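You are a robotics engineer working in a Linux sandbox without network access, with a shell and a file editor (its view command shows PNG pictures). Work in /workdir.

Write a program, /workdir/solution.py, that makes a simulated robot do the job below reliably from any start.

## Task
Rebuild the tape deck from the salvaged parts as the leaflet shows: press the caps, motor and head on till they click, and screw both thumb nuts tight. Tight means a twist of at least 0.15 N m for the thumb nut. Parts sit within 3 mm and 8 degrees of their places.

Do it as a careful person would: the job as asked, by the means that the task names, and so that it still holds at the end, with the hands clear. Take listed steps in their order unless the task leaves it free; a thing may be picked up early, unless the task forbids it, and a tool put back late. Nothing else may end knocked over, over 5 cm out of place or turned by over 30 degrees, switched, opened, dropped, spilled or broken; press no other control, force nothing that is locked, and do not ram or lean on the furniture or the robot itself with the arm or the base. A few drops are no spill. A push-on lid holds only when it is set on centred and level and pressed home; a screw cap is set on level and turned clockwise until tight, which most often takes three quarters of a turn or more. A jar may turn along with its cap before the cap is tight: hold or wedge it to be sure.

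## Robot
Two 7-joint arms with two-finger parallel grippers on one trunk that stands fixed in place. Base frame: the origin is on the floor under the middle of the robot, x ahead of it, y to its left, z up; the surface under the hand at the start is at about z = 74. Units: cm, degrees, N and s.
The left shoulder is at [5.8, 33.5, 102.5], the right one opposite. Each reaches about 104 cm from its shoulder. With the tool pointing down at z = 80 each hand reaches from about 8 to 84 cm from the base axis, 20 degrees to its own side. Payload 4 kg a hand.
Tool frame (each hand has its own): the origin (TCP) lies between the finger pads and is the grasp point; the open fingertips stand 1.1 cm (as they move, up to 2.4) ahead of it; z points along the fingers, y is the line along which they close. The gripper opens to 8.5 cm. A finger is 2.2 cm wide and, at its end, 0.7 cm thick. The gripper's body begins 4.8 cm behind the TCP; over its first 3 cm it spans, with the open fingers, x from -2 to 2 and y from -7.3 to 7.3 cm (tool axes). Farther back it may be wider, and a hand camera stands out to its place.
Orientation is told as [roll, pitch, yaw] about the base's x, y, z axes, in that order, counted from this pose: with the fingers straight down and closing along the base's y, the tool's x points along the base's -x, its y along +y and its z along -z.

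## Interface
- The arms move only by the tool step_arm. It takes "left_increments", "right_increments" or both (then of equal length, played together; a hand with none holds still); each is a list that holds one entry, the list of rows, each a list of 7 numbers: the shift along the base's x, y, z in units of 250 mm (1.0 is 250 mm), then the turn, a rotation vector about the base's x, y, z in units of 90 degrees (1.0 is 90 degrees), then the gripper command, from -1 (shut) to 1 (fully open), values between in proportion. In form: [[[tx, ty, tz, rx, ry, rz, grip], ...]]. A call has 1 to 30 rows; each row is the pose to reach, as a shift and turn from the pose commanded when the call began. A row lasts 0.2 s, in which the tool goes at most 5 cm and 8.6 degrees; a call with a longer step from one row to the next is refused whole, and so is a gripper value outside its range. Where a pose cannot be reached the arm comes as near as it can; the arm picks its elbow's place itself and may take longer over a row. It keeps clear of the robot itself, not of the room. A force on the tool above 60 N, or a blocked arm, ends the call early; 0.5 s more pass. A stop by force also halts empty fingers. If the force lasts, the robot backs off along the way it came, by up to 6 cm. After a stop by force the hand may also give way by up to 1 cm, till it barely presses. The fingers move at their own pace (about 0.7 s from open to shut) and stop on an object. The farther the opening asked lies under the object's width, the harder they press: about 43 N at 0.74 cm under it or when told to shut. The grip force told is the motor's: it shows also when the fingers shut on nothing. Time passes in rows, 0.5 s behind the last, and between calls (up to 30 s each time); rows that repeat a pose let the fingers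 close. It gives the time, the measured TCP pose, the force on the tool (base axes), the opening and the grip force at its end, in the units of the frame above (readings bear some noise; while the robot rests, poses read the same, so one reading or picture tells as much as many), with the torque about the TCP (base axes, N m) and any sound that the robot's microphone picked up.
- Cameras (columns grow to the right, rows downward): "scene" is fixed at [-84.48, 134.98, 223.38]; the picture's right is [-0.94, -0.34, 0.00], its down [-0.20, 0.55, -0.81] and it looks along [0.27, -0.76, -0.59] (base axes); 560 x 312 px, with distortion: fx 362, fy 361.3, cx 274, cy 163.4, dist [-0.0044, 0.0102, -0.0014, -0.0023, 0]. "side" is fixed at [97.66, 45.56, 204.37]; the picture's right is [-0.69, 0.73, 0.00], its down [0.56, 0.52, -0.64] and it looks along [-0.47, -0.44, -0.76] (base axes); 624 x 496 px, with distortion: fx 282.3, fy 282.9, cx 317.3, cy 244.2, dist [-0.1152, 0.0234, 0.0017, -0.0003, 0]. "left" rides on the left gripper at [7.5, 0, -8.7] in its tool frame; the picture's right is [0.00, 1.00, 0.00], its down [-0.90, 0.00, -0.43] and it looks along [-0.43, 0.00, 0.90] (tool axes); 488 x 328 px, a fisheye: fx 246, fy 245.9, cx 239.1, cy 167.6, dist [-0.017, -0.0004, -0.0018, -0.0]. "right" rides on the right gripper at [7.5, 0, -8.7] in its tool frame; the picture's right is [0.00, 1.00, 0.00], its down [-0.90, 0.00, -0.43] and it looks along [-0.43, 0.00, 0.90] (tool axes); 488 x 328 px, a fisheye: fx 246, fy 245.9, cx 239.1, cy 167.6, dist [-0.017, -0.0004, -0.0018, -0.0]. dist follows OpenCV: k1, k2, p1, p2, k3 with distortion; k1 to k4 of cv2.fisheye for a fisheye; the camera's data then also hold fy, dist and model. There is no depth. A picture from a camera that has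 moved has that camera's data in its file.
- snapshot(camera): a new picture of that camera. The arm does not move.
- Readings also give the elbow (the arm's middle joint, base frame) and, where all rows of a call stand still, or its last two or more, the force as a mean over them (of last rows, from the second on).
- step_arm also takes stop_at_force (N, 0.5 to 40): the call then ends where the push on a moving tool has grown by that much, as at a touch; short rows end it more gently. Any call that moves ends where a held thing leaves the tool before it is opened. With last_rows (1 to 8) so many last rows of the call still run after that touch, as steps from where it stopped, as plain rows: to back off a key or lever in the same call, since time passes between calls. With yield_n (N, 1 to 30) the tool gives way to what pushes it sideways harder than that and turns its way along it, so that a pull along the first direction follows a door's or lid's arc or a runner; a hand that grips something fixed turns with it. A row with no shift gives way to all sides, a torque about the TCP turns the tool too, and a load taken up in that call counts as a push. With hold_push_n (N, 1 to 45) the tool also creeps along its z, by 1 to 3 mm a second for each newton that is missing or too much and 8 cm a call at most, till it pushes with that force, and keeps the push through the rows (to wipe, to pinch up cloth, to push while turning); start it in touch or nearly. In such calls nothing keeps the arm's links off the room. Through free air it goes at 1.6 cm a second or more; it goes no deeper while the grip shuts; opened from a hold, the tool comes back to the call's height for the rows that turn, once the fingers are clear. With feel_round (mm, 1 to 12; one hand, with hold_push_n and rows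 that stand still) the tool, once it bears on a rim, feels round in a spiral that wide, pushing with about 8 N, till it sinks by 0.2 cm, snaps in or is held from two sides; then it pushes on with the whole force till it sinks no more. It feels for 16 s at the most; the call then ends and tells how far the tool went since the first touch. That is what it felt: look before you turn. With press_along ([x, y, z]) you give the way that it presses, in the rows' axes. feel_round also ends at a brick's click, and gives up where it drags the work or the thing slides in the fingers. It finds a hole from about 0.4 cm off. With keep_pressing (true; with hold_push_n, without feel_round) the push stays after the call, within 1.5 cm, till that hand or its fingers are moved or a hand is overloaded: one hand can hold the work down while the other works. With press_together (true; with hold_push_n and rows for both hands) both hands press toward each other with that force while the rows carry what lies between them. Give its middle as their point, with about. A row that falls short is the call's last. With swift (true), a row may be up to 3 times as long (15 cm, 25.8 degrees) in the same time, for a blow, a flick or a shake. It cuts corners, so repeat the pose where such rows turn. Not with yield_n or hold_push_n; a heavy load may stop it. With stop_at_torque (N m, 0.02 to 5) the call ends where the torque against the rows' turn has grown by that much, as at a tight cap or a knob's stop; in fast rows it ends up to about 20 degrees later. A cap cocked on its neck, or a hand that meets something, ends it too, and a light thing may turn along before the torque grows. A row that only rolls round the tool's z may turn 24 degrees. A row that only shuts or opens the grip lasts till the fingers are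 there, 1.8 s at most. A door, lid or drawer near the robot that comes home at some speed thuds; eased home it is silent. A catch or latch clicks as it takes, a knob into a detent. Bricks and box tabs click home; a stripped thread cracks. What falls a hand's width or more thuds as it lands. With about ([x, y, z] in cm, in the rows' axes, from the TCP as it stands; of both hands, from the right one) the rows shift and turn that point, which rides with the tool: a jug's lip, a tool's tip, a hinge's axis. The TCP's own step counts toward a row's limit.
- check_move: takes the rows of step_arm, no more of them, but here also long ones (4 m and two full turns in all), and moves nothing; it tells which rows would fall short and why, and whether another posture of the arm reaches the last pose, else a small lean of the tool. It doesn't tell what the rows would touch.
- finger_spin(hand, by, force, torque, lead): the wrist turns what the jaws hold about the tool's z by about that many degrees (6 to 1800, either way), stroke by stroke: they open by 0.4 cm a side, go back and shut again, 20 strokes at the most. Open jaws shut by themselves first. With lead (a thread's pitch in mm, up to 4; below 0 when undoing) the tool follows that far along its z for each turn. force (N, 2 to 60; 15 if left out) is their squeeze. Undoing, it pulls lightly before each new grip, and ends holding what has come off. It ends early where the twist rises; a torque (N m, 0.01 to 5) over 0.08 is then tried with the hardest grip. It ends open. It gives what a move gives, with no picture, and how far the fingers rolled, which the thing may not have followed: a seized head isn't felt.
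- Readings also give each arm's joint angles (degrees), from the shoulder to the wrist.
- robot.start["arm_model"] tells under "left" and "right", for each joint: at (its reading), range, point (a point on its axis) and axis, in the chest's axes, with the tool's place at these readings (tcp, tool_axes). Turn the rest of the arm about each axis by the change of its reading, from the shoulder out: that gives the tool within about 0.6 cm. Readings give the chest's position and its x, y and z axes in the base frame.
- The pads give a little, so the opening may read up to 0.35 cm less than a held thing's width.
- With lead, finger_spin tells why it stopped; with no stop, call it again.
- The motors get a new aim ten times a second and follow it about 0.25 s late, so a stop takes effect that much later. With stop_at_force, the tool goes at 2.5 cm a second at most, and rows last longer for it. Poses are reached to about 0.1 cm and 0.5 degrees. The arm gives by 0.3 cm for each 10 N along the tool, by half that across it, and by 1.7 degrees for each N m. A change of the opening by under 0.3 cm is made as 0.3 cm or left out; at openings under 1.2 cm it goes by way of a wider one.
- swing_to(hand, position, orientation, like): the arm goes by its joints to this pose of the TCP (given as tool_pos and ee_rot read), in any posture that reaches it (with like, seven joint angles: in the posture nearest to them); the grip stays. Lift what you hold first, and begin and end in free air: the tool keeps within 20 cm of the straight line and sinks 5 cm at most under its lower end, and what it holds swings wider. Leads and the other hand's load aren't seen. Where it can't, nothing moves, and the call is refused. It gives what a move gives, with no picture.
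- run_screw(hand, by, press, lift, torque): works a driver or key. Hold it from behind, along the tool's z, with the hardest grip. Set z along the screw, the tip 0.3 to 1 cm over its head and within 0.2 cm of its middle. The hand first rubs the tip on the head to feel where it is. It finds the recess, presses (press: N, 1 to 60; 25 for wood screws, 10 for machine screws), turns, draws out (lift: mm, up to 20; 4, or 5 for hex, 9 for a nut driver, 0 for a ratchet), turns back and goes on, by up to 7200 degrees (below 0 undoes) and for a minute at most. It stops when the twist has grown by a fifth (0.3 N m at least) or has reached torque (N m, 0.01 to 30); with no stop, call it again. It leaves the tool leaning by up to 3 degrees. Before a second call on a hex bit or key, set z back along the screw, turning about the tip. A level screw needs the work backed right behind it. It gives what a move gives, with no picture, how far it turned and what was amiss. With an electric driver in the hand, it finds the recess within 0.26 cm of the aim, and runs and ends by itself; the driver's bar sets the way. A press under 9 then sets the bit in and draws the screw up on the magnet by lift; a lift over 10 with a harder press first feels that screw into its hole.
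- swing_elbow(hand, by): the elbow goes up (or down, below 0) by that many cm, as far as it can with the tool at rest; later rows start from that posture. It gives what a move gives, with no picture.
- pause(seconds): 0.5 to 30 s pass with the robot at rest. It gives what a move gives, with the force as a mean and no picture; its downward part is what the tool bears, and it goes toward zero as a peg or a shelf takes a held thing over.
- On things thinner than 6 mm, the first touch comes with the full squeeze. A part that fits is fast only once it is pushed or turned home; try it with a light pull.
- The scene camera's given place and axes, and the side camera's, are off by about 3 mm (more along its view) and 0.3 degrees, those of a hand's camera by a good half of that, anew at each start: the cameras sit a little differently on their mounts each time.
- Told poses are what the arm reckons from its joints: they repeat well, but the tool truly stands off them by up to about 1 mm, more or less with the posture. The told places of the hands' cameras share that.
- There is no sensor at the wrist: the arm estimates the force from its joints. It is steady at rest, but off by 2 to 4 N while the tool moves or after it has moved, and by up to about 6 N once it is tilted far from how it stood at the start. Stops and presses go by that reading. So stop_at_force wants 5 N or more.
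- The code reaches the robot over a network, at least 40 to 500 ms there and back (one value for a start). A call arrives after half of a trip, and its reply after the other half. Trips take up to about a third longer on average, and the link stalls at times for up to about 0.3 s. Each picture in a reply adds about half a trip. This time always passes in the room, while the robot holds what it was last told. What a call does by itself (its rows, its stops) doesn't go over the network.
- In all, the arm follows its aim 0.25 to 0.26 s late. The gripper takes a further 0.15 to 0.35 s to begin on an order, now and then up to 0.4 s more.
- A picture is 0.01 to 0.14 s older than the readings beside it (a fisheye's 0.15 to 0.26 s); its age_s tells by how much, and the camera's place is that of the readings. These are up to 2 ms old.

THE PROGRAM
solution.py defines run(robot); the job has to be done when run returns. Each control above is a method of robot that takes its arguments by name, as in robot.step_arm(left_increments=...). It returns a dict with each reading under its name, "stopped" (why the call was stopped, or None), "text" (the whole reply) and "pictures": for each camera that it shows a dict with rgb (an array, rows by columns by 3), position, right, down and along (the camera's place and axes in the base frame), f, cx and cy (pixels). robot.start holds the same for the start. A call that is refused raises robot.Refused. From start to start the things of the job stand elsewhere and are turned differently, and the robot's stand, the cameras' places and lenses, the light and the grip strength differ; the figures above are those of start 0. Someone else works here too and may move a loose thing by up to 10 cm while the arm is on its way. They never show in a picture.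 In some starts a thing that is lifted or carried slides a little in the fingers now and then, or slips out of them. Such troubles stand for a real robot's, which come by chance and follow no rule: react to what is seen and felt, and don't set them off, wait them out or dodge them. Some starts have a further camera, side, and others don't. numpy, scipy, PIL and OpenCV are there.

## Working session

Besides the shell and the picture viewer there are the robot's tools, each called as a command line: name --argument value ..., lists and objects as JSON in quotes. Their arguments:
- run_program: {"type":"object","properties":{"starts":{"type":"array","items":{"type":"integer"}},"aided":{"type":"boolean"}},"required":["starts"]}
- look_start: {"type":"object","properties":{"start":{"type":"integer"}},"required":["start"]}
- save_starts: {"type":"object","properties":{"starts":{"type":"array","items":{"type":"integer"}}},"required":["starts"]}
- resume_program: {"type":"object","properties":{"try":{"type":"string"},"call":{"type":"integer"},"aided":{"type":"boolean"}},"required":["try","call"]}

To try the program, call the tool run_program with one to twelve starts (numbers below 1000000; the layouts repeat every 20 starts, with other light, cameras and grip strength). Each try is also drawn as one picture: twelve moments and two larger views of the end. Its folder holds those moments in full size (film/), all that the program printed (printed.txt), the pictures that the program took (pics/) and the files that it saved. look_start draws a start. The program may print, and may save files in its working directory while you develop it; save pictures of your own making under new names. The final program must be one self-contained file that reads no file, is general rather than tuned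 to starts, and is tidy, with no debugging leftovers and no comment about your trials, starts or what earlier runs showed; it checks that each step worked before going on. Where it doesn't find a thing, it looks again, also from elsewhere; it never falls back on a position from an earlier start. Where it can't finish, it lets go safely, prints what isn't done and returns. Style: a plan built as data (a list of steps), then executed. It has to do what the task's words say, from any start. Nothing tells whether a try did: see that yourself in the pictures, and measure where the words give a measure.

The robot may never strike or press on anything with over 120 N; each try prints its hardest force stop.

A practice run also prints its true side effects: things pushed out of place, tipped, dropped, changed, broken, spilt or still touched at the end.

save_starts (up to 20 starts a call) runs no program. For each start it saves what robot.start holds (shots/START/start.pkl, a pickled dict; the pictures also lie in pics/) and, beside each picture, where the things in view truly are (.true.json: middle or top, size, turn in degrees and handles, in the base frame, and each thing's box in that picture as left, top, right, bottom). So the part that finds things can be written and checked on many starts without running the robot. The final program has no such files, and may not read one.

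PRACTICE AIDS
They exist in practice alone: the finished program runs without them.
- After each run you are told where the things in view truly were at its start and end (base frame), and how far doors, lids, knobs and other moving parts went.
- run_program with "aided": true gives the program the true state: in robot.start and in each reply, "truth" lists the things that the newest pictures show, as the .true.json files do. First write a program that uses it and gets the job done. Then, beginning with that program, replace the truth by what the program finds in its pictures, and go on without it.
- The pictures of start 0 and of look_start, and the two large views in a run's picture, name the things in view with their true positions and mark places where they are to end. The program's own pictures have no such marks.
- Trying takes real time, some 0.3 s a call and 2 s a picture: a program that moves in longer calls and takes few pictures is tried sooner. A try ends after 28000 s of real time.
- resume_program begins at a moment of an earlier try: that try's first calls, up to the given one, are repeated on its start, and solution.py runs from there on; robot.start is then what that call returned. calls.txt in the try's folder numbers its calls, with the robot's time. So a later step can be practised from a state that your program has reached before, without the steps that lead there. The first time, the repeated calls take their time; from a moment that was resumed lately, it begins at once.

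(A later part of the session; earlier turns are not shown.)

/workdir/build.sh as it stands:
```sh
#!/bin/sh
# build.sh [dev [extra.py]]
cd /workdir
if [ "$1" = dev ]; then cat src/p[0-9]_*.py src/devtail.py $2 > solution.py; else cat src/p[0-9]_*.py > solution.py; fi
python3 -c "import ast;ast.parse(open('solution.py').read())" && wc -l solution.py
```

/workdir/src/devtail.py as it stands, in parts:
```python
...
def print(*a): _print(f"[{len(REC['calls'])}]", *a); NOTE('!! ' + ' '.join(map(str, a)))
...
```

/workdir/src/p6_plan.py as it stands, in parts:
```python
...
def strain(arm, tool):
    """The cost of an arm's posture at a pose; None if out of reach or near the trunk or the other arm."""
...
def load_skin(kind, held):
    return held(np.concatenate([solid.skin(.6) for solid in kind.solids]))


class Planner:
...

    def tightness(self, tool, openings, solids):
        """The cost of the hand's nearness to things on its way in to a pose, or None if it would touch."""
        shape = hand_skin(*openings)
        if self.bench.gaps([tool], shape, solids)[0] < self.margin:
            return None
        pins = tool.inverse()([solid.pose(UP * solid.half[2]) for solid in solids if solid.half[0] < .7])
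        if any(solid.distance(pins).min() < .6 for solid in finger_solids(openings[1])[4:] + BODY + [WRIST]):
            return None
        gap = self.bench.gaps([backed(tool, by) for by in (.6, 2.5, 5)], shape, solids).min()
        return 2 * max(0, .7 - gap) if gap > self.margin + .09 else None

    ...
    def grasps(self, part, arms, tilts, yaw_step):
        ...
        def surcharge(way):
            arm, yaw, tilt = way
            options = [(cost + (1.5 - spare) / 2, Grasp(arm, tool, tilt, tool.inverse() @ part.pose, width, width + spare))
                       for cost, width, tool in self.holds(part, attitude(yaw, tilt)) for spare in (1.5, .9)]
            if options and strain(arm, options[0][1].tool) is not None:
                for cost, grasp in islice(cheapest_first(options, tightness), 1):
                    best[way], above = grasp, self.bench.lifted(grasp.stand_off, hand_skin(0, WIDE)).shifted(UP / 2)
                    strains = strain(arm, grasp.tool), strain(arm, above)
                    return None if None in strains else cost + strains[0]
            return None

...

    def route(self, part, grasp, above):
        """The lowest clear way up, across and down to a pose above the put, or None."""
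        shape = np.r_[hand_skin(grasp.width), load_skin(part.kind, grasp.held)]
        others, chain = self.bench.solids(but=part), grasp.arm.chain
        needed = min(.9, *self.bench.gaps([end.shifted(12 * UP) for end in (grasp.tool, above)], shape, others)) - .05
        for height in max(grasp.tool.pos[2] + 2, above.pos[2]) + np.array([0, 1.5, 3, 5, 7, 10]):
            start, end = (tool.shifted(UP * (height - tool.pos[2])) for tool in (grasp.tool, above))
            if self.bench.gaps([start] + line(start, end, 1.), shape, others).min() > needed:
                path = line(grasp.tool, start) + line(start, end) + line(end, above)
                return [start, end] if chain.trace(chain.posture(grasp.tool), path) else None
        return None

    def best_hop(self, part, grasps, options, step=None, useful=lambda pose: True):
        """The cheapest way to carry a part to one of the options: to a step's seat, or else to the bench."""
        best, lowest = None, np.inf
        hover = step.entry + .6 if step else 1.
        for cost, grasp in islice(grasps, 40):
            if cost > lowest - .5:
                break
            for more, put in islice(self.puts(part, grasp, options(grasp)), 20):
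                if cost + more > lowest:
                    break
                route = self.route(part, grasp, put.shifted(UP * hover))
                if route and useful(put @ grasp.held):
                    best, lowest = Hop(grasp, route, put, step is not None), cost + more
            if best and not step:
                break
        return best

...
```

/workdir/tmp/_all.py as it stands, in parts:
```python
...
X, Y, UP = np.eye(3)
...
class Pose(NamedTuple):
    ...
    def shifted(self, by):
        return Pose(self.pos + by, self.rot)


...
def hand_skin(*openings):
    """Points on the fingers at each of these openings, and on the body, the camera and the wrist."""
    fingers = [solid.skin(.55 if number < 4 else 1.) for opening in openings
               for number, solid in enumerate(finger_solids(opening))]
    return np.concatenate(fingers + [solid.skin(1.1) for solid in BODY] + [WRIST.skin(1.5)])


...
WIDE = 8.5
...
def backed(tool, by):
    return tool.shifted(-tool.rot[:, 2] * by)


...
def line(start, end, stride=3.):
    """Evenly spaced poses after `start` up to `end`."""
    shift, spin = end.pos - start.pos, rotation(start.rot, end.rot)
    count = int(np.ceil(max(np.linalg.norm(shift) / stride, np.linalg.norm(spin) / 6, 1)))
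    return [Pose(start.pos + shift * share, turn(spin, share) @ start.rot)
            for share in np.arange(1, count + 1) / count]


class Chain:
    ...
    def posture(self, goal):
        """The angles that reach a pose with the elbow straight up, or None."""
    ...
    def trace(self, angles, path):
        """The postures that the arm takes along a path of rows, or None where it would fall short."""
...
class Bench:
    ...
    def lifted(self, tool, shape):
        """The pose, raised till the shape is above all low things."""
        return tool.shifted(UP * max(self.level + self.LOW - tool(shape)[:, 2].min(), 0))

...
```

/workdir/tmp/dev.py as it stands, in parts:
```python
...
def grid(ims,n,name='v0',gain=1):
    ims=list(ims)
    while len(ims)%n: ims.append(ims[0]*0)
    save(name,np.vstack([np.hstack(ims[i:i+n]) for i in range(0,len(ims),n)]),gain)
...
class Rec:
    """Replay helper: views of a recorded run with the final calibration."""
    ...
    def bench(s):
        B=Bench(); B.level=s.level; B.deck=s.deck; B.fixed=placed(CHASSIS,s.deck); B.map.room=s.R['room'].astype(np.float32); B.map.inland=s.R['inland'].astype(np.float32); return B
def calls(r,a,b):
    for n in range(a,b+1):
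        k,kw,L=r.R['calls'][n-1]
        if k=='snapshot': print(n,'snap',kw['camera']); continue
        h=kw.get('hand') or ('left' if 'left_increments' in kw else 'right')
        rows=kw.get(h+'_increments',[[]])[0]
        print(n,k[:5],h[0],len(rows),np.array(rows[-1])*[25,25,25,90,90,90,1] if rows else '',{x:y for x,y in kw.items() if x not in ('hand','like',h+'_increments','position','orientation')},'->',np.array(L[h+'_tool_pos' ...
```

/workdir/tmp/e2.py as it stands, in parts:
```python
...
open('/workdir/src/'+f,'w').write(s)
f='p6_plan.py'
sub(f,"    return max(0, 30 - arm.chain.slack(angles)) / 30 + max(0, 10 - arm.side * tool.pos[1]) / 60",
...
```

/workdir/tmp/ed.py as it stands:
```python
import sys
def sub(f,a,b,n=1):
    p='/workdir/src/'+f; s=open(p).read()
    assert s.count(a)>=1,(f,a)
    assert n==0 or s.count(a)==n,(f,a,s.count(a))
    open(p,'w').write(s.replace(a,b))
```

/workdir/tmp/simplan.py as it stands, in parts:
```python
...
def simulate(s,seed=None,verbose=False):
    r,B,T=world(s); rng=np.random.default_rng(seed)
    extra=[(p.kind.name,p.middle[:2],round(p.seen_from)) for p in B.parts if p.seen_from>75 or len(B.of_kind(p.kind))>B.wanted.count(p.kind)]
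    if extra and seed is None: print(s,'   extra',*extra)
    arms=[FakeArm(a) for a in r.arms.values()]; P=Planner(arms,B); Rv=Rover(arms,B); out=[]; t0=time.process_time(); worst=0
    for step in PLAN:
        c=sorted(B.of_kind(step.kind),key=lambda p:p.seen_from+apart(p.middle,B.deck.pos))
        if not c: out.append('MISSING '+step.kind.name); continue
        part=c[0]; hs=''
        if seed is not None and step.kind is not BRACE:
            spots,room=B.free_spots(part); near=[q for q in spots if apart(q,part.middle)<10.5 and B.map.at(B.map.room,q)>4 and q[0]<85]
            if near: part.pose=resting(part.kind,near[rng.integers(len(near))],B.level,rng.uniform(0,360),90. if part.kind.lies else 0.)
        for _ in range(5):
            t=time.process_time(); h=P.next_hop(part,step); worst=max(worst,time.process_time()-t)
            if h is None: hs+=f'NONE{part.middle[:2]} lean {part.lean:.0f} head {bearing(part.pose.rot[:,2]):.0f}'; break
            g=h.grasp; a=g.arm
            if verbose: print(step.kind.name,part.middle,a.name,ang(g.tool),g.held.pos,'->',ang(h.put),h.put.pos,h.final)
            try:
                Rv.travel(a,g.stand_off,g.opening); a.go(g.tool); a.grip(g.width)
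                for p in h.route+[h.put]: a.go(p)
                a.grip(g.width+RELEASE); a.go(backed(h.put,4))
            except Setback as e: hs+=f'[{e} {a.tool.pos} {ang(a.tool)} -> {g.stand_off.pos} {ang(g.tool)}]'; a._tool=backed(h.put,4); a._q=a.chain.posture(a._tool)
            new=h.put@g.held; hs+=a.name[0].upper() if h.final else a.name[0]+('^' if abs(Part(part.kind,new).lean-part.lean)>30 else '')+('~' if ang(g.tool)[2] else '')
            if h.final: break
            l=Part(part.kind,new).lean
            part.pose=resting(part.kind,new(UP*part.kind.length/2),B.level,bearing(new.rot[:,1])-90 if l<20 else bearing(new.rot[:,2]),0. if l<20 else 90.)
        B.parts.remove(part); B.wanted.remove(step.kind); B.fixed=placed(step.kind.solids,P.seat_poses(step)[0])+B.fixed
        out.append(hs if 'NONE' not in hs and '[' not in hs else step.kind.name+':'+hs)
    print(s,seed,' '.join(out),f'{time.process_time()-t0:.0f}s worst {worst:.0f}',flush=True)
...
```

```bash
cd /workdir/tmp && cat > e3.py <<'E'
from ed import sub
f='p6_plan.py'
sub(f,'''                path = line(grasp.tool, start) + line(start, end) + line(end, above)
                return [start, end] if chain.trace(chain.posture(grasp.tool), path) else None
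''','''                stops = [self.arrival(grasp), grasp.stand_off, grasp.tool, start, end, above]
                path = [pose for a, b in zip(stops, stops[1:]) for pose in line(a, b)]
                return [start, end] if chain.trace(chain.posture(stops[0]), path) else None
''')
sub(f,'''                    best[way], above = grasp, self.bench.lifted(grasp.stand_off, hand_skin(0, WIDE)).shifted(UP / 2)
                    strains = strain(arm, grasp.tool), strain(arm, above)
''','''                    best[way], strains = grasp, (strain(arm, grasp.tool), strain(arm, self.arrival(grasp)))
''')
sub(f,'''    def tightness(self, tool, openings''','''    def arrival(self, grasp):
        """Where the hand ends its swing before it comes down to a grasp."""
        return self.bench.lifted(grasp.stand_off, hand_skin(0, WIDE)).shifted(UP / 2)

    def tightness(self, tool, openings''')
E
python3 e3.py; sed -i 's/a._tool=backed(h.put,4); a._q=a.chain.posture(a._tool)/a._tool=Pose(np.array([32.,a.side*58,110]),attitude(a.side*90)); a._q=a.chain.posture(a._tool)/' simplan.py
(OMP_NUM_THREADS=1 python3 simplan.py - 4 11 > a.txt;  OMP_NUM_THREADS=1 python3 simplan.py 100 2 3 4 5 6 7 >> a.txt; OMP_NUM_THREADS=1 python3 simplan.py 200 0 1 2 3 4 5 >> a.txt ) & OMP_NUM_THREADS=1 python3 simplan.py 200 6 7 8 9 10 11 12 14 15 16 17 18 19 > b.txt; wait; cat a.txt b.txt | grep -v extra| cut -c1-330
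```

```text
4 None lL L L L lL R ll^L L R r^R R L R R R R L R R 28s worst 8
11 None L L L L L L ll^L L R r^R R R R R R R L R R 16s worst 6
2 102 L R R L L lL motor:l[short [71.74 23.32 76.58] -> [71.07 19.76 78.27] [  38.43   92.11   41.43   23.33   18.13   91.86 -112.34] [71.74 23.32 76.58] (-101, 65, 0) -> [71.52 23.26 82.4 ] (-81, -25, 0)]l^L MISSING cam gear rR r^R R R R R R R L R R 20s worst 4
3 103 L L L L L L ll^L L rR rr^R R L L R R R L R rR 19s worst 3
4 104 rR L L L lL L l^L L R r^R R L R R rR R L R R 20s worst 4
5 105 L L L L lL R r^R L R r^R rL L L L rR R L L L 16s worst 3
6 106 lL lL L L L L l^L L R rr^R rR rR R R R L L R R 19s worst 3
7 107 L L L R R R r^R L L r^R R R R rR rR R L L R 16s worst 2
0 200 L L lL L L L l^L L R l^L R L R L rL L L rL R 16s worst 4
1 201 L L L L R rR ll^L L R r^L R R R R R R L R R 18s worst 3
2 202 R R R L L L l^L MISSING cam gear R rr^R R R R R R R L R R 10s worst 3
3 203 L L L lL L L l^L L rR r^R L L L R R R L R rR 13s worst 2
4 204 lL L L L lL L ll^L L R r^R R L R R R R L R R 21s worst 4
5 205 L L L L R R ll^L L R r^R rR lL L R R R L L R 14s worst 3
6 206 lL lL L L L L ll^L L R r^R R rR R R R R L R R 21s worst 3
7 207 L L L L L L lr^R L L r^R R R R rR R L L L R 19s worst 3
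8 208 L lL L L L L l^L L R r^R R R R R R R L R R 14s worst 3
9 209 L L L L L L r^R R R r^R R R R rR R R L R R 15s worst 2
10 210 L lL L L L lL l^L L R rr^R R L R rL rL L L L R 13s worst 3
11 211 L L L L lL L ll^L L R r^R R R R R R R L R R 16s worst 6
12 212 L L L L L L ll^L L rR r^R R L R rL rL rL L L R 16s worst 3
14 214 rR L L L L L l^L L R l^L R L L R R R L R R 20s worst 4
15 215 L lL L L L L r^R L R r^R R R R R R L L R R 12s worst 2
16 216 L L L L L L r^R MISSING cam gear R r^R R L R R R R L R R 10s worst 2
17 217 L L L L L R rl^L L L r^R R R R R R R L R R 12s worst 2
18 218 L L R lL L L l^L L R rr^R R R R L R R L R rR 14s worst 2
19 219 L L L L L R l^L L R rr^R R R R R L R L R R 13s worst 4
```

```bash
cd /workdir/tmp && cat > e4.py <<'E'
from ed import sub
f='p6_plan.py'
sub(f,'''    def route(self, part, grasp, above):
        """The lowest clear way up, across and down to a pose above the put, or None."""
        shape = np.r_[hand_skin(grasp.width), load_skin(part.kind, grasp.held)]
''','''    def route(self, part, grasp, put, hover):
        """The lowest clear way up, across and down to a pose that hovers over the put, or None."""
        shape, above = np.r_[hand_skin(grasp.width), load_skin(part.kind, grasp.held)], put.shifted(UP * hover)
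''')
sub(f,"start, end, above]\n","start, end, put, backed(put, 4)]\n")
sub(f,"self.route(part, grasp, put.shifted(UP * hover))","self.route(part, grasp, put, hover)")
E
python3 e4.py; OMP_NUM_THREADS=1 python3 simplan.py 100 2 | tail -1 | cut -c1-300 & OMP_NUM_THREADS=1 python3 simplan.py - 11 0| cut -c1-200; wait; cd ..; ./build.sh dev
```

```text
2 102 L R R L L lL ll^L MISSING cam gear rR r^R R R R R R R L R R 20s worst 4
11 None L L L L L L ll^L L R r^R R R R R R R L R R 15s worst 6
0 None L L L L L L l^L L R rr^R R L R L rL L L rL R 19s worst 5
1801 solution.py
```

run_program --starts '[21,22,24,25,27,28,29,30,32,33,34,37]' --aided true

```text
start 21: the program ran to its end; ended at 1595 s after 675 calls; force stops 0; side effects: none; picture: runs/018_start21/film.png
truly, at the start (base frame, cm): reel table middle [35.0, 34.8, 75.1], turned 100.0 degrees; idler gear middle [60.9, 16.7, 75.0], turned -94.0 degrees; guide roller middle [31.5, 10.5, 75.2], turned 155.0 degrees; reel table middle [45.1, 31.1, 75.1], turned 108.0 degrees; idler gear middle [65.1, 33.8, 75.0], turned 101.0 degrees; guide roller middle [31.5, -41.0, 75.2], turned 61.0 degrees; cam gear middle [42.4, 41.0, 75.0], turned -18.0 degrees; capstan flywheel middle [43.2, -34.2, 75.1], turned 5.0 degrees; pinch roller middle [55.8, -15.3, 75.0], turned -15.0 degrees; lower drum middle [44.2, -17.3, 74.9], turned -154.0 degrees; upper drum middle [59.1, -22.7, 74.8], turned -40.0 degrees; cross brace middle [57.5, 34.0, 75.8], turned -90.0 degrees; loading motor middle [36.3, 49.5, 75.2], turned 49.0 degrees; audio head middle [32.8, -22.3, 74.8], turned -155.0 degrees; drum cap middle [61.9, -13.3, 74.7], turned -75.0 degrees; reel cap middle [27.5, 27.0, 74.6], turned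 66.0 degrees
truly, at the end (base frame, cm): reel table middle [43.0, -1.2, 77.7], turned 83.0 degrees; idler gear middle [43.0, 6.8, 77.6], turned -93.0 degrees; reel table middle [43.0, 11.2, 77.7], turned 110.0 degrees; idler gear middle [43.0, 3.2, 77.6], turned 102.0 degrees; guide roller middle [48.8, 0.2, 77.8], turned 61.0 degrees; cam gear middle [52.4, 14.5, 77.6], turned -19.0 degrees; capstan flywheel middle [52.7, -5.0, 77.7], turned -9.0 degrees; pinch roller middle [47.5, -4.8, 77.6], turned 44.0 degrees; lower drum middle [51.5, 5.5, 77.5], turned 176.0 degrees; upper drum middle [51.4, 5.5, 79.2], turned -44.0 degrees; cross brace middle [43.0, 4.9, 81.0], turned -90.0 degrees; loading motor middle [47.0, 15.5, 78.4], turned 27.0 degrees; audio head middle [53.2, 0.2, 77.9], turned 90.0 degrees; drum cap middle [51.4, 5.5, 80.8], turned -75.0 degrees; thumb nut middle [43.0, 16.8, 82.1], turned 47.0 degrees; thumb nut middle [43.0, -6.8, 82.1], turned 22.0 degrees
[373] audio head: it is not where it was
[675] The tape deck is rebuilt.
[675] pics 85 cpu 65 real 1178

start 22: the program ran to its end; ended at 1579 s after 658 calls; force stops 0; side effects: none; picture: runs/018_start22/film.png
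truly, at the start (base frame, cm): reel table middle [34.8, -3.9, 75.1], turned 174.0 degrees; idler gear middle [48.7, 12.9, 75.0], turned -82.0 degrees; guide roller middle [49.6, -28.6, 75.2], turned -122.0 degrees; reel table middle [41.0, 30.6, 75.1], turned -140.0 degrees; idler gear middle [43.4, 17.6, 75.0], turned -86.0 degrees; guide roller middle [54.9, -53.0, 75.2], turned -169.0 degrees; cam gear middle [56.2, 22.7, 75.0], turned -18.0 degrees; capstan flywheel middle [38.9, -30.3, 75.1], turned 152.0 degrees; pinch roller middle [63.0, -50.9, 75.0], turned -149.0 degrees; lower drum middle [50.9, -38.1, 74.9], turned 9.0 degrees; upper drum middle [64.5, -37.6, 74.8], turned -139.0 degrees; cross brace middle [62.5, 19.0, 75.8], turned -90.0 degrees; loading motor middle [81.3, 15.0, 75.2], turned 80.0 degrees; audio head middle [38.5, -54.5, 74.8], turned 170.0 degrees; drum cap middle [66.2, -15.9, 74.7], turned 150.0 degrees; reel cap middle [50.6, 7.0, 74.6], turned -47.0 degrees
truly, at the end (base frame, cm): reel table middle [48.1, -3.8, 77.7], turned 174.0 degrees; idler gear middle [48.1, -8.2, 77.6], turned -81.0 degrees; guide roller middle [53.8, -4.2, 77.8], turned -120.0 degrees; reel table middle [48.0, -16.2, 77.7], turned -140.0 degrees; idler gear middle [48.0, -11.8, 77.6], turned -85.0 degrees; guide roller middle [53.8, -14.8, 77.8], turned -168.0 degrees; cam gear middle [57.4, -0.5, 77.6], turned -18.0 degrees; capstan flywheel middle [57.6, -20.0, 77.7], turned 152.0 degrees; pinch roller middle [52.5, -19.7, 77.6], turned 149.0 degrees; lower drum middle [56.5, -9.5, 77.5], turned 25.0 degrees; upper drum middle [56.4, -9.5, 79.2], turned -135.0 degrees; cross brace middle [48.0, -10.0, 81.0], turned -90.0 degrees; loading motor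 middle [52.0, 0.5, 78.4], turned 106.0 degrees; audio head middle [58.2, -14.8, 77.9], turned -90.0 degrees; drum cap middle [56.4, -9.5, 80.8], turned 150.0 degrees; thumb nut middle [48.0, -21.8, 82.1], turned -19.0 degrees
[377] audio head: it would not stay put
[658] The tape deck is rebuilt.
[658] pics 86 cpu 67 real 1132

start 24: the program ran to its end; ended at 1727 s after 698 calls; force stops 0; side effects: none; picture: runs/018_start24/film.png
truly, at the start (base frame, cm): reel table middle [48.9, 16.4, 75.1], turned -176.0 degrees; idler gear middle [65.5, 21.9, 75.0], turned -62.0 degrees; guide roller middle [48.9, 0.6, 75.2], turned -175.0 degrees; reel table middle [47.1, 27.4, 75.1], turned -51.0 degrees; idler gear middle [77.8, 1.1, 75.0], turned 119.0 degrees; guide roller middle [63.0, -25.3, 75.2], turned -116.0 degrees; cam gear middle [47.5, 41.1, 75.0], turned -43.0 degrees; capstan flywheel middle [55.2, -33.3, 75.1], turned -177.0 degrees; pinch roller middle [55.5, -18.3, 75.0], turned -1.0 degrees; lower drum middle [44.7, -17.7, 74.9], turned 6.0 degrees; upper drum middle [70.4, -41.8, 74.8], turned 178.0 degrees; cross brace middle [72.5, 29.0, 75.8], turned -90.0 degrees; loading motor middle [56.3, 25.8, 75.2], turned 141.0 degrees; audio head middle [51.8, -25.3, 74.8], turned -101.0 degrees; drum cap middle [69.9, -32.3, 74.7], turned -47.0 degrees; reel cap middle [40.7, 21.8, 74.6], turned -13.0 degrees
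truly, at the end (base frame, cm): reel table middle [58.0, 6.2, 77.7], turned -175.0 degrees; idler gear middle [58.0, 1.8, 77.6], turned -64.0 degrees; guide roller middle [63.8, 5.8, 77.8], turned -174.0 degrees; reel table middle [58.1, -6.2, 77.7], turned -50.0 degrees; idler gear middle [58.0, -1.8, 77.6], turned 92.0 degrees; guide roller middle [63.8, -4.8, 77.8], turned -115.0 degrees; cam gear middle [67.4, 9.5, 77.6], turned -41.0 degrees; capstan flywheel middle [67.6, -10.0, 77.7], turned -162.0 degrees; pinch roller middle [62.5, -9.8, 77.6], turned -3.0 degrees; lower drum middle [66.4, 0.6, 77.5], turned 21.0 degrees; upper drum middle [66.4, 0.6, 79.2], turned 177.0 degrees; cross brace middle [58.1, 0.1, 81.0], turned -90.0 degrees; loading motor middle [62.0, 10.5, 78.4], turned 108.0 degrees; audio head middle [68.2, -4.8, 77.9], turned 90.0 degrees; drum cap middle [66.4, 0.5, 80.8], turned -47.0 degrees
[401] audio head: it did not go on
[698] The tape deck is rebuilt.
[698] pics 86 cpu 67 real 1231

start 25: the program ran to its end; ended at 1683 s after 665 calls; force stops 0; side effects: none; picture: runs/018_start25/film.png
truly, at the start (base frame, cm): reel table middle [38.7, 28.2, 75.1], turned 128.0 degrees; idler gear middle [63.9, 33.6, 75.0], turned -131.0 degrees; guide roller middle [33.1, 15.7, 75.2], turned -125.0 degrees; reel table middle [45.1, 46.5, 75.1], turned 14.0 degrees; idler gear middle [52.3, 35.1, 75.0], turned -2.0 degrees; guide roller middle [28.5, -5.5, 75.2], turned -82.0 degrees; cam gear middle [48.9, 27.2, 75.0], turned 75.0 degrees; capstan flywheel middle [57.1, -15.9, 75.1], turned -33.0 degrees; pinch roller middle [32.4, -40.5, 75.0], turned 25.0 degrees; lower drum middle [30.9, 1.8, 74.9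], turned 173.0 degrees; upper drum middle [38.8, -34.3, 74.8], turned -85.0 degrees; cross brace middle [57.5, 34.0, 75.8], turned -90.0 degrees; loading motor middle [62.7, 19.9, 75.2], turned -6.0 degrees; audio head middle [45.2, -30.2, 74.8], turned -41.0 degrees; drum cap middle [61.9, 0.6, 74.7], turned 28.0 degrees; reel cap middle [30.1, 11.5, 74.6], turned -26.0 degrees
truly, at the end (base frame, cm): reel table middle [43.0, 11.2, 77.7], turned 128.0 degrees; idler gear middle [43.0, 6.9, 77.6], turned -131.0 degrees; guide roller middle [48.9, 10.8, 77.8], turned -125.0 degrees; reel table middle [43.0, -1.2, 77.7], turned 15.0 degrees; idler gear middle [43.1, 3.2, 77.6], turned -2.0 degrees; guide roller middle [48.8, 0.2, 77.8], turned -82.0 degrees; cam gear middle [52.3, 14.5, 77.6], turned 76.0 degrees; capstan flywheel middle [52.7, -5.0, 77.7], turned -33.0 degrees; pinch roller middle [47.5, -4.7, 77.6], turned 27.0 degrees; lower drum middle [51.4, 5.6, 77.5], turned 175.0 degrees; upper drum middle [51.4, 5.6, 79.2], turned -85.0 degrees; cross brace middle [43.1, 5.1, 81.0], turned -90.0 degrees; loading motor middle [47.0, 15.5, 78.4], turned -70.0 degrees; audio head middle [53.2, 0.2, 77.9], turned 90.0 degrees; thumb nut middle [43.0, 16.8, 82.1], turned 169.0 degrees; thumb nut middle [43.0, -6.8, 82.1], turned 67.0 degrees
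[665] The tape deck is rebuilt.
[665] pics 84 cpu 80 real 1196

start 27: the program ran to its end; ended at 1935 s after 720 calls; force stops 0; side effects: none; picture: runs/018_start27/film.png
truly, at the start (base frame, cm): reel table middle [28.1, 10.5, 75.1], turned 17.0 degrees; idler gear middle [72.7, 14.5, 75.0], turned -78.0 degrees; guide roller middle [49.3, -46.2, 75.2], turned 164.0 degrees; reel table middle [43.3, 17.5, 75.1], turned 158.0 degrees; idler gear middle [65.7, 27.7, 75.0], turned -33.0 degrees; guide roller middle [34.6, -8.1, 75.2], turned 46.0 degrees; cam gear middle [39.8, 27.5, 75.0], turned 162.0 degrees; capstan flywheel middle [31.6, -17.3, 75.1], turned 31.0 degrees; pinch roller middle [48.7, -40.1, 75.0], turned -162.0 degrees; lower drum middle [38.9, -31.8, 74.9], turned 17.0 degrees; upper drum middle [36.4, -42.6, 74.8], turned -38.0 degrees; cross brace middle [57.5, 19.0, 75.8], turned -90.0 degrees; loading motor middle [28.5, -6.9, 75.2], turned 167.0 degrees; audio head middle [47.2, -29.9, 74.8], turned 136.0 degrees; drum cap middle [30.8, -33.1, 74.7], turned -20.0 degrees; reel cap middle [53.5, 14.3, 74.6], turned -21.0 degrees
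truly, at the end (base frame, cm): reel table middle [43.0, -16.2, 77.7], turned -11.0 degrees; idler gear middle [43.1, -11.8, 77.6], turned -79.0 degrees; guide roller middle [48.8, -14.8, 77.8], turned 164.0 degrees; reel table middle [43.0, -3.8, 77.7], turned 158.0 degrees; idler gear middle [43.1, -8.2, 77.6], turned -31.0 degrees; guide roller middle [48.8, -4.1, 77.8], turned 48.0 degrees; cam gear middle [52.4, -0.5, 77.6], turned 163.0 degrees; capstan flywheel middle [52.7, -20.0, 77.7], turned 31.0 degrees; pinch roller middle [47.5, -19.7, 77.6], turned 140.0 degrees; lower drum middle [51.5, -9.5, 77.5], turned -28.0 degrees; upper drum middle [51.5, -9.5, 79.2], turned -39.0 degrees; cross brace middle [43.1, -10.0, 81.0], turned -90.0 degrees; loading motor middle [47.0, 0.5, 78.4], turned 6.0 degrees; audio head middle [53.2, -14.8, 77.9], turned -90.0 degrees; drum cap middle [51.4, -9.5, 80.8], turned -20.0 degrees; thumb nut middle [43.0, 1.8, 82.1], turned 26.0 degrees
[243] motor: the fingers did not close on it
[249] motor: it is not where it was
[720] The tape deck is rebuilt.
[720] pics 89 cpu 89 real 1357

start 28: the program ran to its end; ended at 638 s after 324 calls; force stops 0; side effects: none; picture: runs/018_start28/film.png
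truly, at the start (base frame, cm): reel table middle [37.9, -5.6, 75.1], turned 36.0 degrees; idler gear middle [42.9, 14.0, 75.0], turned -90.0 degrees; guide roller middle [44.2, -7.5, 75.2], turned 65.0 degrees; reel table middle [50.5, 28.8, 75.1], turned 103.0 degrees; idler gear middle [72.7, 10.9, 75.0], turned 125.0 degrees; guide roller middle [49.2, -42.4, 75.2], turned 28.0 degrees; cam gear middle [60.3, 33.0, 75.0], turned 12.0 degrees; capstan flywheel middle [37.8, -32.0, 75.1], turned 157.0 degrees; pinch roller middle [65.3, -30.5, 75.0], turned 9.0 degrees; lower drum middle [42.2, -14.9, 74.9], turned 133.0 degrees; upper drum middle [60.1, -55.3, 74.8], turned 0.0 degrees; cross brace middle [67.5, 24.0, 75.8], turned -90.0 degrees; loading motor middle [43.2, 20.3, 75.2], turned -55.0 degrees; audio head middle [42.1, -25.1, 74.8], turned -89.0 degrees; drum cap middle [50.8, -30.3, 74.7], turned 108.0 degrees; reel cap middle [63.2, 20.7, 74.6], turned -53.0 degrees
truly, at the end (base frame, cm): reel table middle [53.1, 1.2, 77.7], turned 36.0 degrees; idler gear middle [53.1, -3.2, 77.6], turned -90.0 degrees; guide roller middle [44.2, -7.5, 75.2], turned 65.0 degrees; reel table middle [53.0, -11.2, 77.7], turned 105.0 degrees; idler gear middle [53.1, -6.8, 77.6], turned 141.0 degrees; guide roller middle [49.2, -42.4, 75.2], turned 28.0 degrees; cam gear middle [60.3, 33.0, 75.0], turned 12.0 degrees; capstan flywheel middle [37.8, -32.0, 75.1], turned 157.0 degrees; pinch roller middle [65.3, -30.5, 75.0], turned 9.0 degrees; lower drum middle [42.2, -14.9, 74.9], turned 133.0 degrees; upper drum middle [60.1, -55.3, 74.8], turned 0.0 degrees; cross brace middle [67.5, 24.0, 75.8], turned -90.0 degrees; loading motor middle [43.2, 20.3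, 75.2], turned -55.0 degrees; audio head middle [42.1, -25.1, 74.8], turned -89.0 degrees; drum cap middle [50.8, -30.3, 74.7], turned 108.0 degrees; reel cap middle [56.8, -13.9, 77.2], turned 121.0 degrees
[207] reel cap: it is not where it was
[236] reel cap: it is not on its seat
[322] Stopped at the reel cap: it was not found
[324] Not done: reel cap, motor, cam gear, flywheel, audio head, pinch roller, guide roller, guide roller, lower drum, upper drum, drum cap, cross brace, thumb nut, thumb nut
[324] pics 66 cpu 28 real 429

start 29: the program ran to its end; ended at 1522 s after 643 calls; force stops 0; side effects: none; picture: runs/018_start29/film.png
truly, at the start (base frame, cm): reel table middle [45.2, 37.9, 75.1], turned 65.0 degrees; idler gear middle [32.2, -7.9, 75.0], turned -32.0 degrees; guide roller middle [49.1, -21.9, 75.2], turned -119.0 degrees; reel table middle [33.3, 7.1, 75.1], turned -90.0 degrees; idler gear middle [44.0, 19.1, 75.0], turned 91.0 degrees; guide roller middle [58.6, -34.9, 75.2], turned 161.0 degrees; cam gear middle [37.5, 21.0, 75.0], turned -125.0 degrees; capstan flywheel middle [42.8, -38.8, 75.1], turned 101.0 degrees; pinch roller middle [58.6, -28.8, 75.0], turned 8.0 degrees; lower drum middle [38.1, -24.3, 74.9], turned -108.0 degrees; upper drum middle [66.5, -10.1, 74.8], turned -90.0 degrees; cross brace middle [62.5, 29.0, 75.8], turned -90.0 degrees; loading motor middle [36.1, -0.4, 75.2], turned -108.0 degrees; audio head middle [53.9, -18.9, 74.8], turned 120.0 degrees; drum cap middle [73.0, -33.7, 74.7], turned 136.0 degrees; reel cap middle [43.8, 24.2, 74.6], turned 41.0 degrees
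truly, at the end (base frame, cm): reel table middle [48.0, -6.2, 77.7], turned 66.0 degrees; idler gear middle [48.0, -1.8, 77.6], turned -30.0 degrees; guide roller middle [53.8, 5.8, 77.8], turned -116.0 degrees; reel table middle [48.0, 6.2, 77.7], turned -90.0 degrees; idler gear middle [48.1, 1.8, 77.6], turned 91.0 degrees; guide roller middle [53.8, -4.8, 77.8], turned 157.0 degrees; cam gear middle [57.4, 9.5, 77.6], turned -126.0 degrees; capstan flywheel middle [57.6, -10.0, 77.7], turned 131.0 degrees; pinch roller middle [52.4, -9.8, 77.6], turned -52.0 degrees; lower drum middle [56.4, 0.5, 77.5], turned -94.0 degrees; upper drum middle [56.4, 0.5, 79.2], turned -90.0 degrees; cross brace middle [48.1, -0.1, 81.0], turned -90.0 degrees; loading motor middle [52.0, 10.5, 78.4], turned 29.0 degrees; audio head middle [58.2, -4.8, 77.9], turned -90.0 degrees; drum cap middle [56.4, 0.5, 80.8], turned 136.0 degrees; reel cap middle [48.0, 6.2, 79.5], turned 40.0 degrees
[643] The tape deck is rebuilt.
[643] pics 81 cpu 48 real 1088

start 30: the program ran to its end; ended at 1778 s after 744 calls; force stops 0; side effects: none; picture: runs/018_start30/film.png
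truly, at the start (base frame, cm): reel table middle [40.8, 7.2, 75.1], turned 121.0 degrees; idler gear middle [48.5, 2.0, 75.0], turned 122.0 degrees; guide roller middle [50.3, 16.4, 75.2], turned -29.0 degrees; reel table middle [45.8, 23.3, 75.1], turned 141.0 degrees; idler gear middle [84.5, 31.7, 75.0], turned 56.0 degrees; guide roller middle [47.1, -24.8, 75.2], turned 13.0 degrees; cam gear middle [44.4, 41.8, 75.0], turned 82.0 degrees; capstan flywheel middle [46.6, -11.2, 75.1], turned 66.0 degrees; pinch roller middle [57.0, -46.6, 75.0], turned 2.0 degrees; lower drum middle [73.8, -16.2, 74.9], turned -164.0 degrees; upper drum middle [66.5, -28.5, 74.8], turned -94.0 degrees; cross brace middle [72.5, 34.0, 75.8], turned -90.0 degrees; loading motor middle [60.6, 38.1, 75.2], turned -27.0 degrees; audio head middle [76.5, -30.8, 74.8], turned 31.0 degrees; drum cap middle [45.9, -3.3, 74.7], turned -13.0 degrees; reel cap middle [55.5, 41.0, 74.6], turned -43.0 degrees
truly, at the end (base frame, cm): reel table middle [58.0, -1.1, 77.7], turned 121.0 degrees; idler gear middle [58.0, 6.8, 77.6], turned 120.0 degrees; guide roller middle [63.8, 10.8, 77.8], turned -42.0 degrees; reel table middle [58.0, 11.2, 77.7], turned 142.0 degrees; idler gear middle [58.0, 3.2, 77.6], turned -2.0 degrees; guide roller middle [63.8, 0.3, 77.8], turned 13.0 degrees; cam gear middle [67.4, 14.5, 77.6], turned 84.0 degrees; capstan flywheel middle [67.6, -5.0, 77.7], turned 51.0 degrees; pinch roller middle [62.5, -4.8, 77.6], turned -58.0 degrees; lower drum middle [66.4, 5.5, 77.5], turned -104.0 degrees; upper drum middle [66.4, 5.5, 79.2], turned -64.0 degrees; cross brace middle [58.1, 4.9, 81.0], turned -90.0 degrees; loading motor middle [62.0, 15.5, 78.4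], turned 131.0 degrees; audio head middle [68.2, 0.2, 77.9], turned -90.0 degrees; drum cap middle [66.4, 5.5, 80.8], turned -12.0 degrees; thumb nut middle [58.0, 16.8, 82.1], turned -159.0 degrees
[744] The tape deck is rebuilt.
[744] pics 86 cpu 55 real 1269

start 32: the program ran to its end; ended at 1910 s after 682 calls; force stops 0; side effects: none; picture: runs/018_start32/film.png
truly, at the start (base frame, cm): reel table middle [45.1, 28.5, 75.1], turned -22.0 degrees; idler gear middle [44.8, 4.8, 75.0], turned 180.0 degrees; guide roller middle [47.4, 12.2, 75.2], turned 31.0 degrees; reel table middle [53.5, 30.6, 75.1], turned -82.0 degrees; idler gear middle [52.9, 43.4, 75.0], turned 74.0 degrees; guide roller middle [53.9, -16.3, 75.2], turned 17.0 degrees; cam gear middle [44.5, 19.9, 75.0], turned 83.0 degrees; capstan flywheel middle [77.0, -37.2, 75.1], turned -48.0 degrees; pinch roller middle [44.3, -34.9, 75.0], turned -27.0 degrees; lower drum middle [55.5, -22.5, 74.9], turned -13.0 degrees; upper drum middle [64.6, -17.4, 74.8], turned 106.0 degrees; cross brace middle [72.5, 34.0, 75.8], turned -90.0 degrees; loading motor middle [76.6, 2.1, 75.2], turned -76.0 degrees; audio head middle [43.2, -8.6, 74.8], turned 20.0 degrees; drum cap middle [54.9, -39.7, 74.7], turned 10.0 degrees; reel cap middle [65.9, 27.9, 74.6], turned -152.0 degrees
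truly, at the end (base frame, cm): reel table middle [58.0, -1.2, 77.7], turned -23.0 degrees; idler gear middle [58.1, 6.8, 77.6], turned 179.0 degrees; guide roller middle [63.8, 10.8, 77.8], turned 30.0 degrees; reel table middle [58.0, 11.2, 77.7], turned -82.0 degrees; idler gear middle [58.1, 3.2, 77.6], turned 69.0 degrees; guide roller middle [63.8, 0.2, 77.8], turned 17.0 degrees; cam gear middle [67.4, 14.5, 77.6], turned 82.0 degrees; capstan flywheel middle [67.6, -5.0, 77.7], turned -49.0 degrees; pinch roller middle [62.5, -4.8, 77.6], turned 33.0 degrees; lower drum middle [66.4, 5.5, 77.5], turned 46.0 degrees; upper drum middle [66.5, 5.5, 79.2], turned 120.0 degrees; cross brace middle [57.9, 5.0, 81.0], turned -90.0 degrees; loading motor middle [62.0, 15.5, 78.4], turned 101.0 degrees; audio head middle [68.2, 0.2, 77.9], turned 90.0 degrees; drum cap middle [66.4, 5.5, 80.8], turned 9.0 degrees; reel cap middle [58.0, 11.2, 79.5], turned -153.0 degrees
[682] The tape deck is rebuilt.
[682] pics 83 cpu 40 real 1309

start 33: the program ran to its end; ended at 1987 s after 772 calls; force stops 0; side effects: none; picture: runs/018_start33/film.png
truly, at the start (base frame, cm): reel table middle [23.2, 27.0, 75.1], turned 113.0 degrees; idler gear middle [55.4, 11.0, 75.0], turned 63.0 degrees; guide roller middle [50.9, -8.1, 75.2], turned -52.0 degrees; reel table middle [35.3, 45.5, 75.1], turned -121.0 degrees; idler gear middle [64.1, 47.3, 75.0], turned -91.0 degrees; guide roller middle [27.3, -5.1, 75.2], turned 73.0 degrees; cam gear middle [26.4, 38.8, 75.0], turned -115.0 degrees; capstan flywheel middle [24.1, -25.3, 75.1], turned 108.0 degrees; pinch roller middle [46.7, -14.0, 75.0], turned 171.0 degrees; lower drum middle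 [26.5, 2.0, 74.9], turned 59.0 degrees; upper drum middle [41.9, -40.1, 74.8], turned 134.0 degrees; cross brace middle [52.5, 39.0, 75.8], turned -90.0 degrees; loading motor middle [44.5, 35.5, 75.2], turned 164.0 degrees; audio head middle [24.9, -12.5, 74.8], turned -179.0 degrees; drum cap middle [36.8, -15.5, 74.7], turned 170.0 degrees; reel cap middle [39.1, 29.9, 74.6], turned 78.0 degrees
truly, at the end (base frame, cm): reel table middle [38.0, 16.3, 77.7], turned 114.0 degrees; idler gear middle [38.0, 11.8, 77.6], turned 66.0 degrees; reel table middle [38.0, 3.8, 77.7], turned -121.0 degrees; idler gear middle [38.0, 8.2, 77.6], turned -91.0 degrees; guide roller middle [43.8, 15.8, 77.8], turned 73.0 degrees; cam gear middle [47.4, 19.5, 77.6], turned -145.0 degrees; capstan flywheel middle [47.6, 0.1, 77.7], turned 121.0 degrees; pinch roller middle [42.5, 0.2, 77.6], turned -143.0 degrees; lower drum middle [46.4, 10.5, 77.5], turned 44.0 degrees; upper drum middle [46.4, 10.5, 79.2], turned 150.0 degrees; cross brace middle [38.0, 9.9, 81.0], turned -90.0 degrees; loading motor middle [42.0, 20.5, 78.4], turned -93.0 degrees; drum cap middle [46.4, 10.5, 80.8], turned 170.0 degrees; thumb nut middle [38.0, 21.8, 82.1], turned 150.0 degrees
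[272] motor: it slipped out of the fingers
[273] left hand: stopped in row 3 (left hand): the held thing left the tool; the commanded pose is now the measured one
[591] upper drum: stopped in row 11 (right hand): the held thing left the tool; the commanded pose is now the measured one
[592] right hand: it slipped out of the fingers
[723] thumb nut: it slipped out of the fingers
[772] The tape deck is rebuilt.
[772] pics 93 cpu 69 real 1345

start 34: the program ran to its end; ended at 1652 s after 653 calls; force stops 0; side effects: none; picture: runs/018_start34/film.png
truly, at the start (base frame, cm): reel table middle [40.0, 4.7, 75.1], turned 133.0 degrees; idler gear middle [70.1, 6.6, 75.0], turned -17.0 degrees; guide roller middle [39.2, 11.7, 75.2], turned 90.0 degrees; reel table middle [50.1, 33.1, 75.1], turned -15.0 degrees; idler gear middle [49.9, 43.4, 75.0], turned -99.0 degrees; guide roller middle [44.4, -11.2, 75.2], turned 172.0 degrees; cam gear middle [43.3, 24.6, 75.0], turned -88.0 degrees; capstan flywheel middle [47.4, -36.0, 75.1], turned 69.0 degrees; pinch roller middle [47.6, -28.6, 75.0], turned 92.0 degrees; lower drum middle [66.7, -35.6, 74.9], turned -20.0 degrees; upper drum middle [47.0, -19.7, 74.8], turned -26.0 degrees; cross brace middle [67.5, 34.0, 75.8], turned -90.0 degrees; loading motor middle [58.5, 36.8, 75.2], turned 172.0 degrees; audio head middle [35.5, -11.3, 74.8], turned -174.0 degrees; drum cap middle [54.4, -43.0, 74.7], turned 62.0 degrees; reel cap middle [72.6, 23.8, 74.6], turned 137.0 degrees
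truly, at the end (base frame, cm): reel table middle [53.0, -1.2, 77.7], turned 133.0 degrees; idler gear middle [53.0, 6.8, 77.6], turned -18.0 degrees; guide roller middle [58.8, 10.8, 77.8], turned 89.0 degrees; reel table middle [53.0, 11.2, 77.7], turned -16.0 degrees; idler gear middle [53.0, 3.2, 77.6], turned -99.0 degrees; guide roller middle [58.8, 0.2, 77.8], turned 172.0 degrees; cam gear middle [62.4, 14.5, 77.6], turned -86.0 degrees; capstan flywheel middle [62.6, -5.0, 77.7], turned 39.0 degrees; lower drum middle [61.4, 5.5, 77.5], turned -21.0 degrees; upper drum middle [61.5, 5.5, 79.2], turned -30.0 degrees; cross brace middle [53.1, 4.9, 81.0], turned -90.0 degrees; loading motor middle [57.0, 15.5, 78.4], turned 17.0 degrees; audio head middle [63.2, 0.2, 77.9], turned 90.0 degrees; drum cap middle [61.4, 5.5, 80.8], turned 60.0 degrees; thumb nut middle [53.0, 16.8, 82.1], turned -125.0 degrees
[653] The tape deck is rebuilt.
[653] pics 81 cpu 40 real 1158

start 37: the program ran to its end; ended at 1873 s after 710 calls; force stops 0; side effects: none; picture: runs/018_start37/film.png
truly, at the start (base frame, cm): reel table middle [47.6, 30.8, 75.1], turned -93.0 degrees; idler gear middle [47.5, 19.4, 75.0], turned 172.0 degrees; guide roller middle [37.4, -24.1, 75.2], turned -129.0 degrees; reel table middle [37.0, 13.1, 75.1], turned 125.0 degrees; idler gear middle [55.6, 33.3, 75.0], turned -152.0 degrees; guide roller middle [57.8, -43.9, 75.2], turned -21.0 degrees; cam gear middle [53.8, 21.5, 75.0], turned -3.0 degrees; capstan flywheel middle [36.9, -16.6, 75.1], turned -180.0 degrees; pinch roller middle [43.9, -38.8, 75.0], turned 69.0 degrees; lower drum middle [64.8, -24.7, 74.9], turned 8.0 degrees; upper drum middle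 [37.5, -32.3, 74.8], turned 65.0 degrees; cross brace middle [62.5, 24.0, 75.8], turned -90.0 degrees; loading motor middle [66.5, 3.8, 75.2], turned -93.0 degrees; audio head middle [48.5, -25.8, 74.8], turned -126.0 degrees; drum cap middle [33.2, -45.7, 74.7], turned -56.0 degrees; reel cap middle [37.9, -1.3, 74.6], turned -34.0 degrees
truly, at the end (base frame, cm): reel table middle [48.1, -11.2, 77.7], turned -94.0 degrees; idler gear middle [48.0, -3.2, 77.6], turned 167.0 degrees; guide roller middle [53.9, 0.8, 77.8], turned -128.0 degrees; reel table middle [48.0, 1.2, 77.7], turned 124.0 degrees; idler gear middle [48.0, -6.8, 77.6], turned -155.0 degrees; guide roller middle [53.8, -9.8, 77.8], turned -22.0 degrees; cam gear middle [57.4, 4.5, 77.6], turned -3.0 degrees; capstan flywheel middle [57.6, -15.0, 77.7], turned -180.0 degrees; pinch roller middle [52.5, -14.8, 77.6], turned 128.0 degrees; lower drum middle [56.5, -4.5, 77.5], turned -1.0 degrees; upper drum middle [56.4, -4.5, 79.2], turned 60.0 degrees; cross brace middle [48.1, -5.0, 81.0], turned -90.0 degrees; loading motor middle [52.0, 5.5, 78.4], turned 165.0 degrees; audio head middle [58.2, -9.8, 77.9], turned 90.0 degrees; drum cap middle [56.4, -4.5, 80.8], turned -57.0 degrees; thumb nut middle [48.0, -16.8, 82.1], turned 77.0 degrees
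[477] lower drum: it slipped out of the fingers
[491] lower drum: it slipped out of the fingers
[506] lower drum: it slipped out of the fingers
[710] The tape deck is rebuilt.
[710] pics 92 cpu 59 real 1299
```

```bash
cd /workdir/tmp; awk '$1>=195 && $1<=240' ../runs/018_start28/trace.txt | cut -c1-220; cat > q.py <<'E'
from dev import *
r=Rec('018_start28'); calls(r,216,236)
for n,v in r.views.items():
    if 210<n<245: print(n,[(t['centre'],t['tilt']) for t in v.truth or [] if t['name']=='reel cap'])
print(r.deck.pos)
grid([r.views[n].rgb for n in r.views if 210<n<243][:6],3,gain=1.2)
E
OMP_NUM_THREADS=1 python3 q.py | cut -c1-220
```

```text
196    push 15 F=[-2.9  1.1 15.1] 
197    push 22 F=[-4.9  2.6 20.8] snap
202    pressed proud=0.04 snap
202 plan reel cap at [63.1  20.78 74.65] lean 0: left final pick (150, 0) held [0.   0.   2.67] open 3.1 put (150, 0) [ 53.01 -11.09  81.52] cruise 84.5 0.6s
207 !! reel cap: it is not where it was
213    look_at [63.1  20.78 74.  ] 17 [60.22 22.41 90.98]
213 plan reel cap at [60.62 25.92 74.65] lean 0: left final pick (150, 0) held [0.   0.   2.67] open 3.1 put (150, 0) [ 53.01 -11.09  81.52] cruise 84.5 1.3s
217 plan reel cap at [60.62 25.83 74.65] lean 0: left final pick (150, 0) held [0.   0.   2.67] open 3.1 put (150, 0) [ 53.01 -11.09  81.52] cruise 84.5 1.4s
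225    in hand [-0.18  0.06  2.68] from [0.04 0.05 2.68] w 1.32
230    seated d=[ 0.19 -0.12  0.37] F=[-0.1 -0.1  1.1] 
236    pressed proud=-0.45 
236 !! reel cap: it is not on its seat
216 step_ l 3 [-0.01  0.03 -3.87  0.    0.   -0.1  -0.27] {} -> [60.48 25.91 82.65] [ -0.1   0.  150.1] F [ 1.  -0.9  0.6] w 3.16 q [ 7 45  0 82  0 54 22]  
217 snap left
218 step_ l 2 [ 0.05 -0.12  0.01 -0.09  0.05 -0.1  -0.27] {} -> [60.56 25.84 82.67] [ -0.1   0.  150.1] F [ 1.1 -0.2  0.1] w 3.16 q [ 7 45  0 81  0 54 22]  
219 step_ l 14 [-0.03 -0.05 -6.01 -0.09  0.05 -0.1  -0.27] {'stop_at_force': 9} -> [60.51 25.77 76.64] [  0.   -0.1 149.6] F [1.4 0.1 0.7] w 3.16 q [ 7 50  0 84  0 46 23]  
220 step_ l 2 [ 0.  0.  0.  0.  0.  0. -1.] {} -> [60.52 25.77 76.67] [ -0.1  -0.1 149.6] F [1.4 0.  1. ] w 1.56 q [ 7 50  0 84  0 46 23]  
221 snap left
222 step_ l 4 [ 0.01  0.02  7.84 -0.14 -0.04  0.4  -1.  ] {} -> [60.54 25.75 84.51] [  0.4   0.  150.1] F [ 0.5 -1.4 -1.2] w 1.36 q [ 7 44 -1 80  0 56 23]  
223 step_ l 14 [ -7.62 -36.89  -0.     0.35  -0.2   -0.07  -1.  ] {} -> [ 52.95 -11.17  84.53] [ -0.1   0.1 150.1] F [ 1.5  0.9 -0.8] w 1.32 q [ 43  56   0  54   0  70 -13]  
224 step_ l 3 [-0.03  0.03 -1.52 -0.04  0.14 -0.07 -1.  ] {} -> [ 52.87 -11.08  82.98] [ -0.1   0.  150.1] F [ 1.6 -0.2  0.3] w 1.32 q [ 43  57   0  55   0  68 -13]  
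225 snap left
226 step_ l 2 [ 0.26 -0.08 -0.16 -0.09  0.05 -0.07 -1.  ] {} -> [ 53.18 -11.19  82.81] [ -0.1   0.  150.1] F [ 0.3 -1.2 -0.1] w 1.32 q [ 43  57   0  54   0  68 -13]  
227 step_ l 2 [-0.05  0.03  0.01 -0.09  0.05 -0.07 -1.  ] {} -> [ 53.1  -11.14  82.86] [  0.4   0.  150.1] F [ 0.  -1.4 -1.5] w 1.32 q [ 43  57   0  55   0  68 -13]  
228 step_ l 2 [ 0.03 -0.02 -0.04  0.35 -0.2  -0.07 -1.  ] {} -> [ 53.09 -11.16  82.84] [ -0.1   0.1 149.6] F [ 0.2 -0.5 -1.1] w 1.32 q [ 43  57   0  55   0  68 -12]  
229 step_ l 2 [ 0.04 -0.   -0.02 -0.04  0.14  0.43 -1.  ] {} -> [ 53.16 -11.19  82.79] [ -0.1   0.1 150.1] F [-1.  -0.3 -0.1] w 1.32 q [ 43  57   0  54   0  68 -13]  
230 step_ l 15 [-0.03  0.03 -2.77 -0.04  0.14 -0.07 -1.  ] {'stop_at_force': 12} -> [ 53.11 -11.26  81.88] [ -0.1   0.  150.1] F [-0.1 -0.1  1.1] w 1.32 q [ 43  58   0  55   0  67 -13] and): the force on the tool changed
231 step_ l 2 [ 0.    0.    0.    0.    0.    0.   -0.41] {} -> [ 53.17 -11.15  81.87] [ -0.1   0.  150.1] F [-0.1 -1.  -0.3] w 2.52 q [ 43  58   0  55   0  67 -13]  
232 step_ l 3 [ 0.    0.    1.66 -0.09  0.05 -0.   -0.41] {} -> [ 53.16 -11.16  83.51] [ -0.1   0.  150.1] F [ 1.3 -0.6  0.3] w 2.52 q [ 43  57   0  54   0  69 -13]  
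233 step_ l 2 [ 0.  0.  0.  0.  0.  0. -1.] {} -> [ 53.16 -11.16  83.51] [ -0.1   0.  150.1] F [ 1.3 -0.6  0.4] w 0.0 q [ 43  57   0  54   0  69 -13]  
234 step_ l 2 [-0.21 -0.01  0.02 -0.09  0.05 -0.   -1.  ] {} -> [ 52.98 -11.12  83.58] [  0.3  -0.1 150.1] F [ 1.4 -0.3  0.1] w 0.0 q [ 43  56   0  54   0  69 -13]  
235 step_ l 19 [-0.03 -0.05 -2.05  0.21 -0.24 -0.   -1.  ] {'stop_at_force': 7} -> [ 52.91 -11.21  82.08] [ -0.2  -0.1 150.1] F [ 0.4 -1.   0.8] w 0.0 q [ 43  58   0  55   0  68 -13] and): the force on the tool changed 
236 step_ l 2 [ 0.04  0.04  2.45 -0.22  0.01  0.   -1.  ] {} -> [ 52.9  -11.2   84.55] [ -0.1   0.  150.1] F [ 0.3  0.1 -0.8] w 0.0 q [ 43  56   0  54   0  70 -13]  
213 [([60.6, 25.7, 74.6], 0), ([53.0, 1.2, 79.5], 0)]
217 [([60.6, 25.7, 74.6], 0), ([53.0, 1.2, 79.5], 0)]
221 [([60.6, 25.7, 74.7], 0), ([53.0, 1.2, 79.5], 0)]
225 [([53.2, -11.2, 85.3], 7)]
243 [([56.8, -13.9, 77.2], 180)]
[57.01 -4.89 76.6 ]
```

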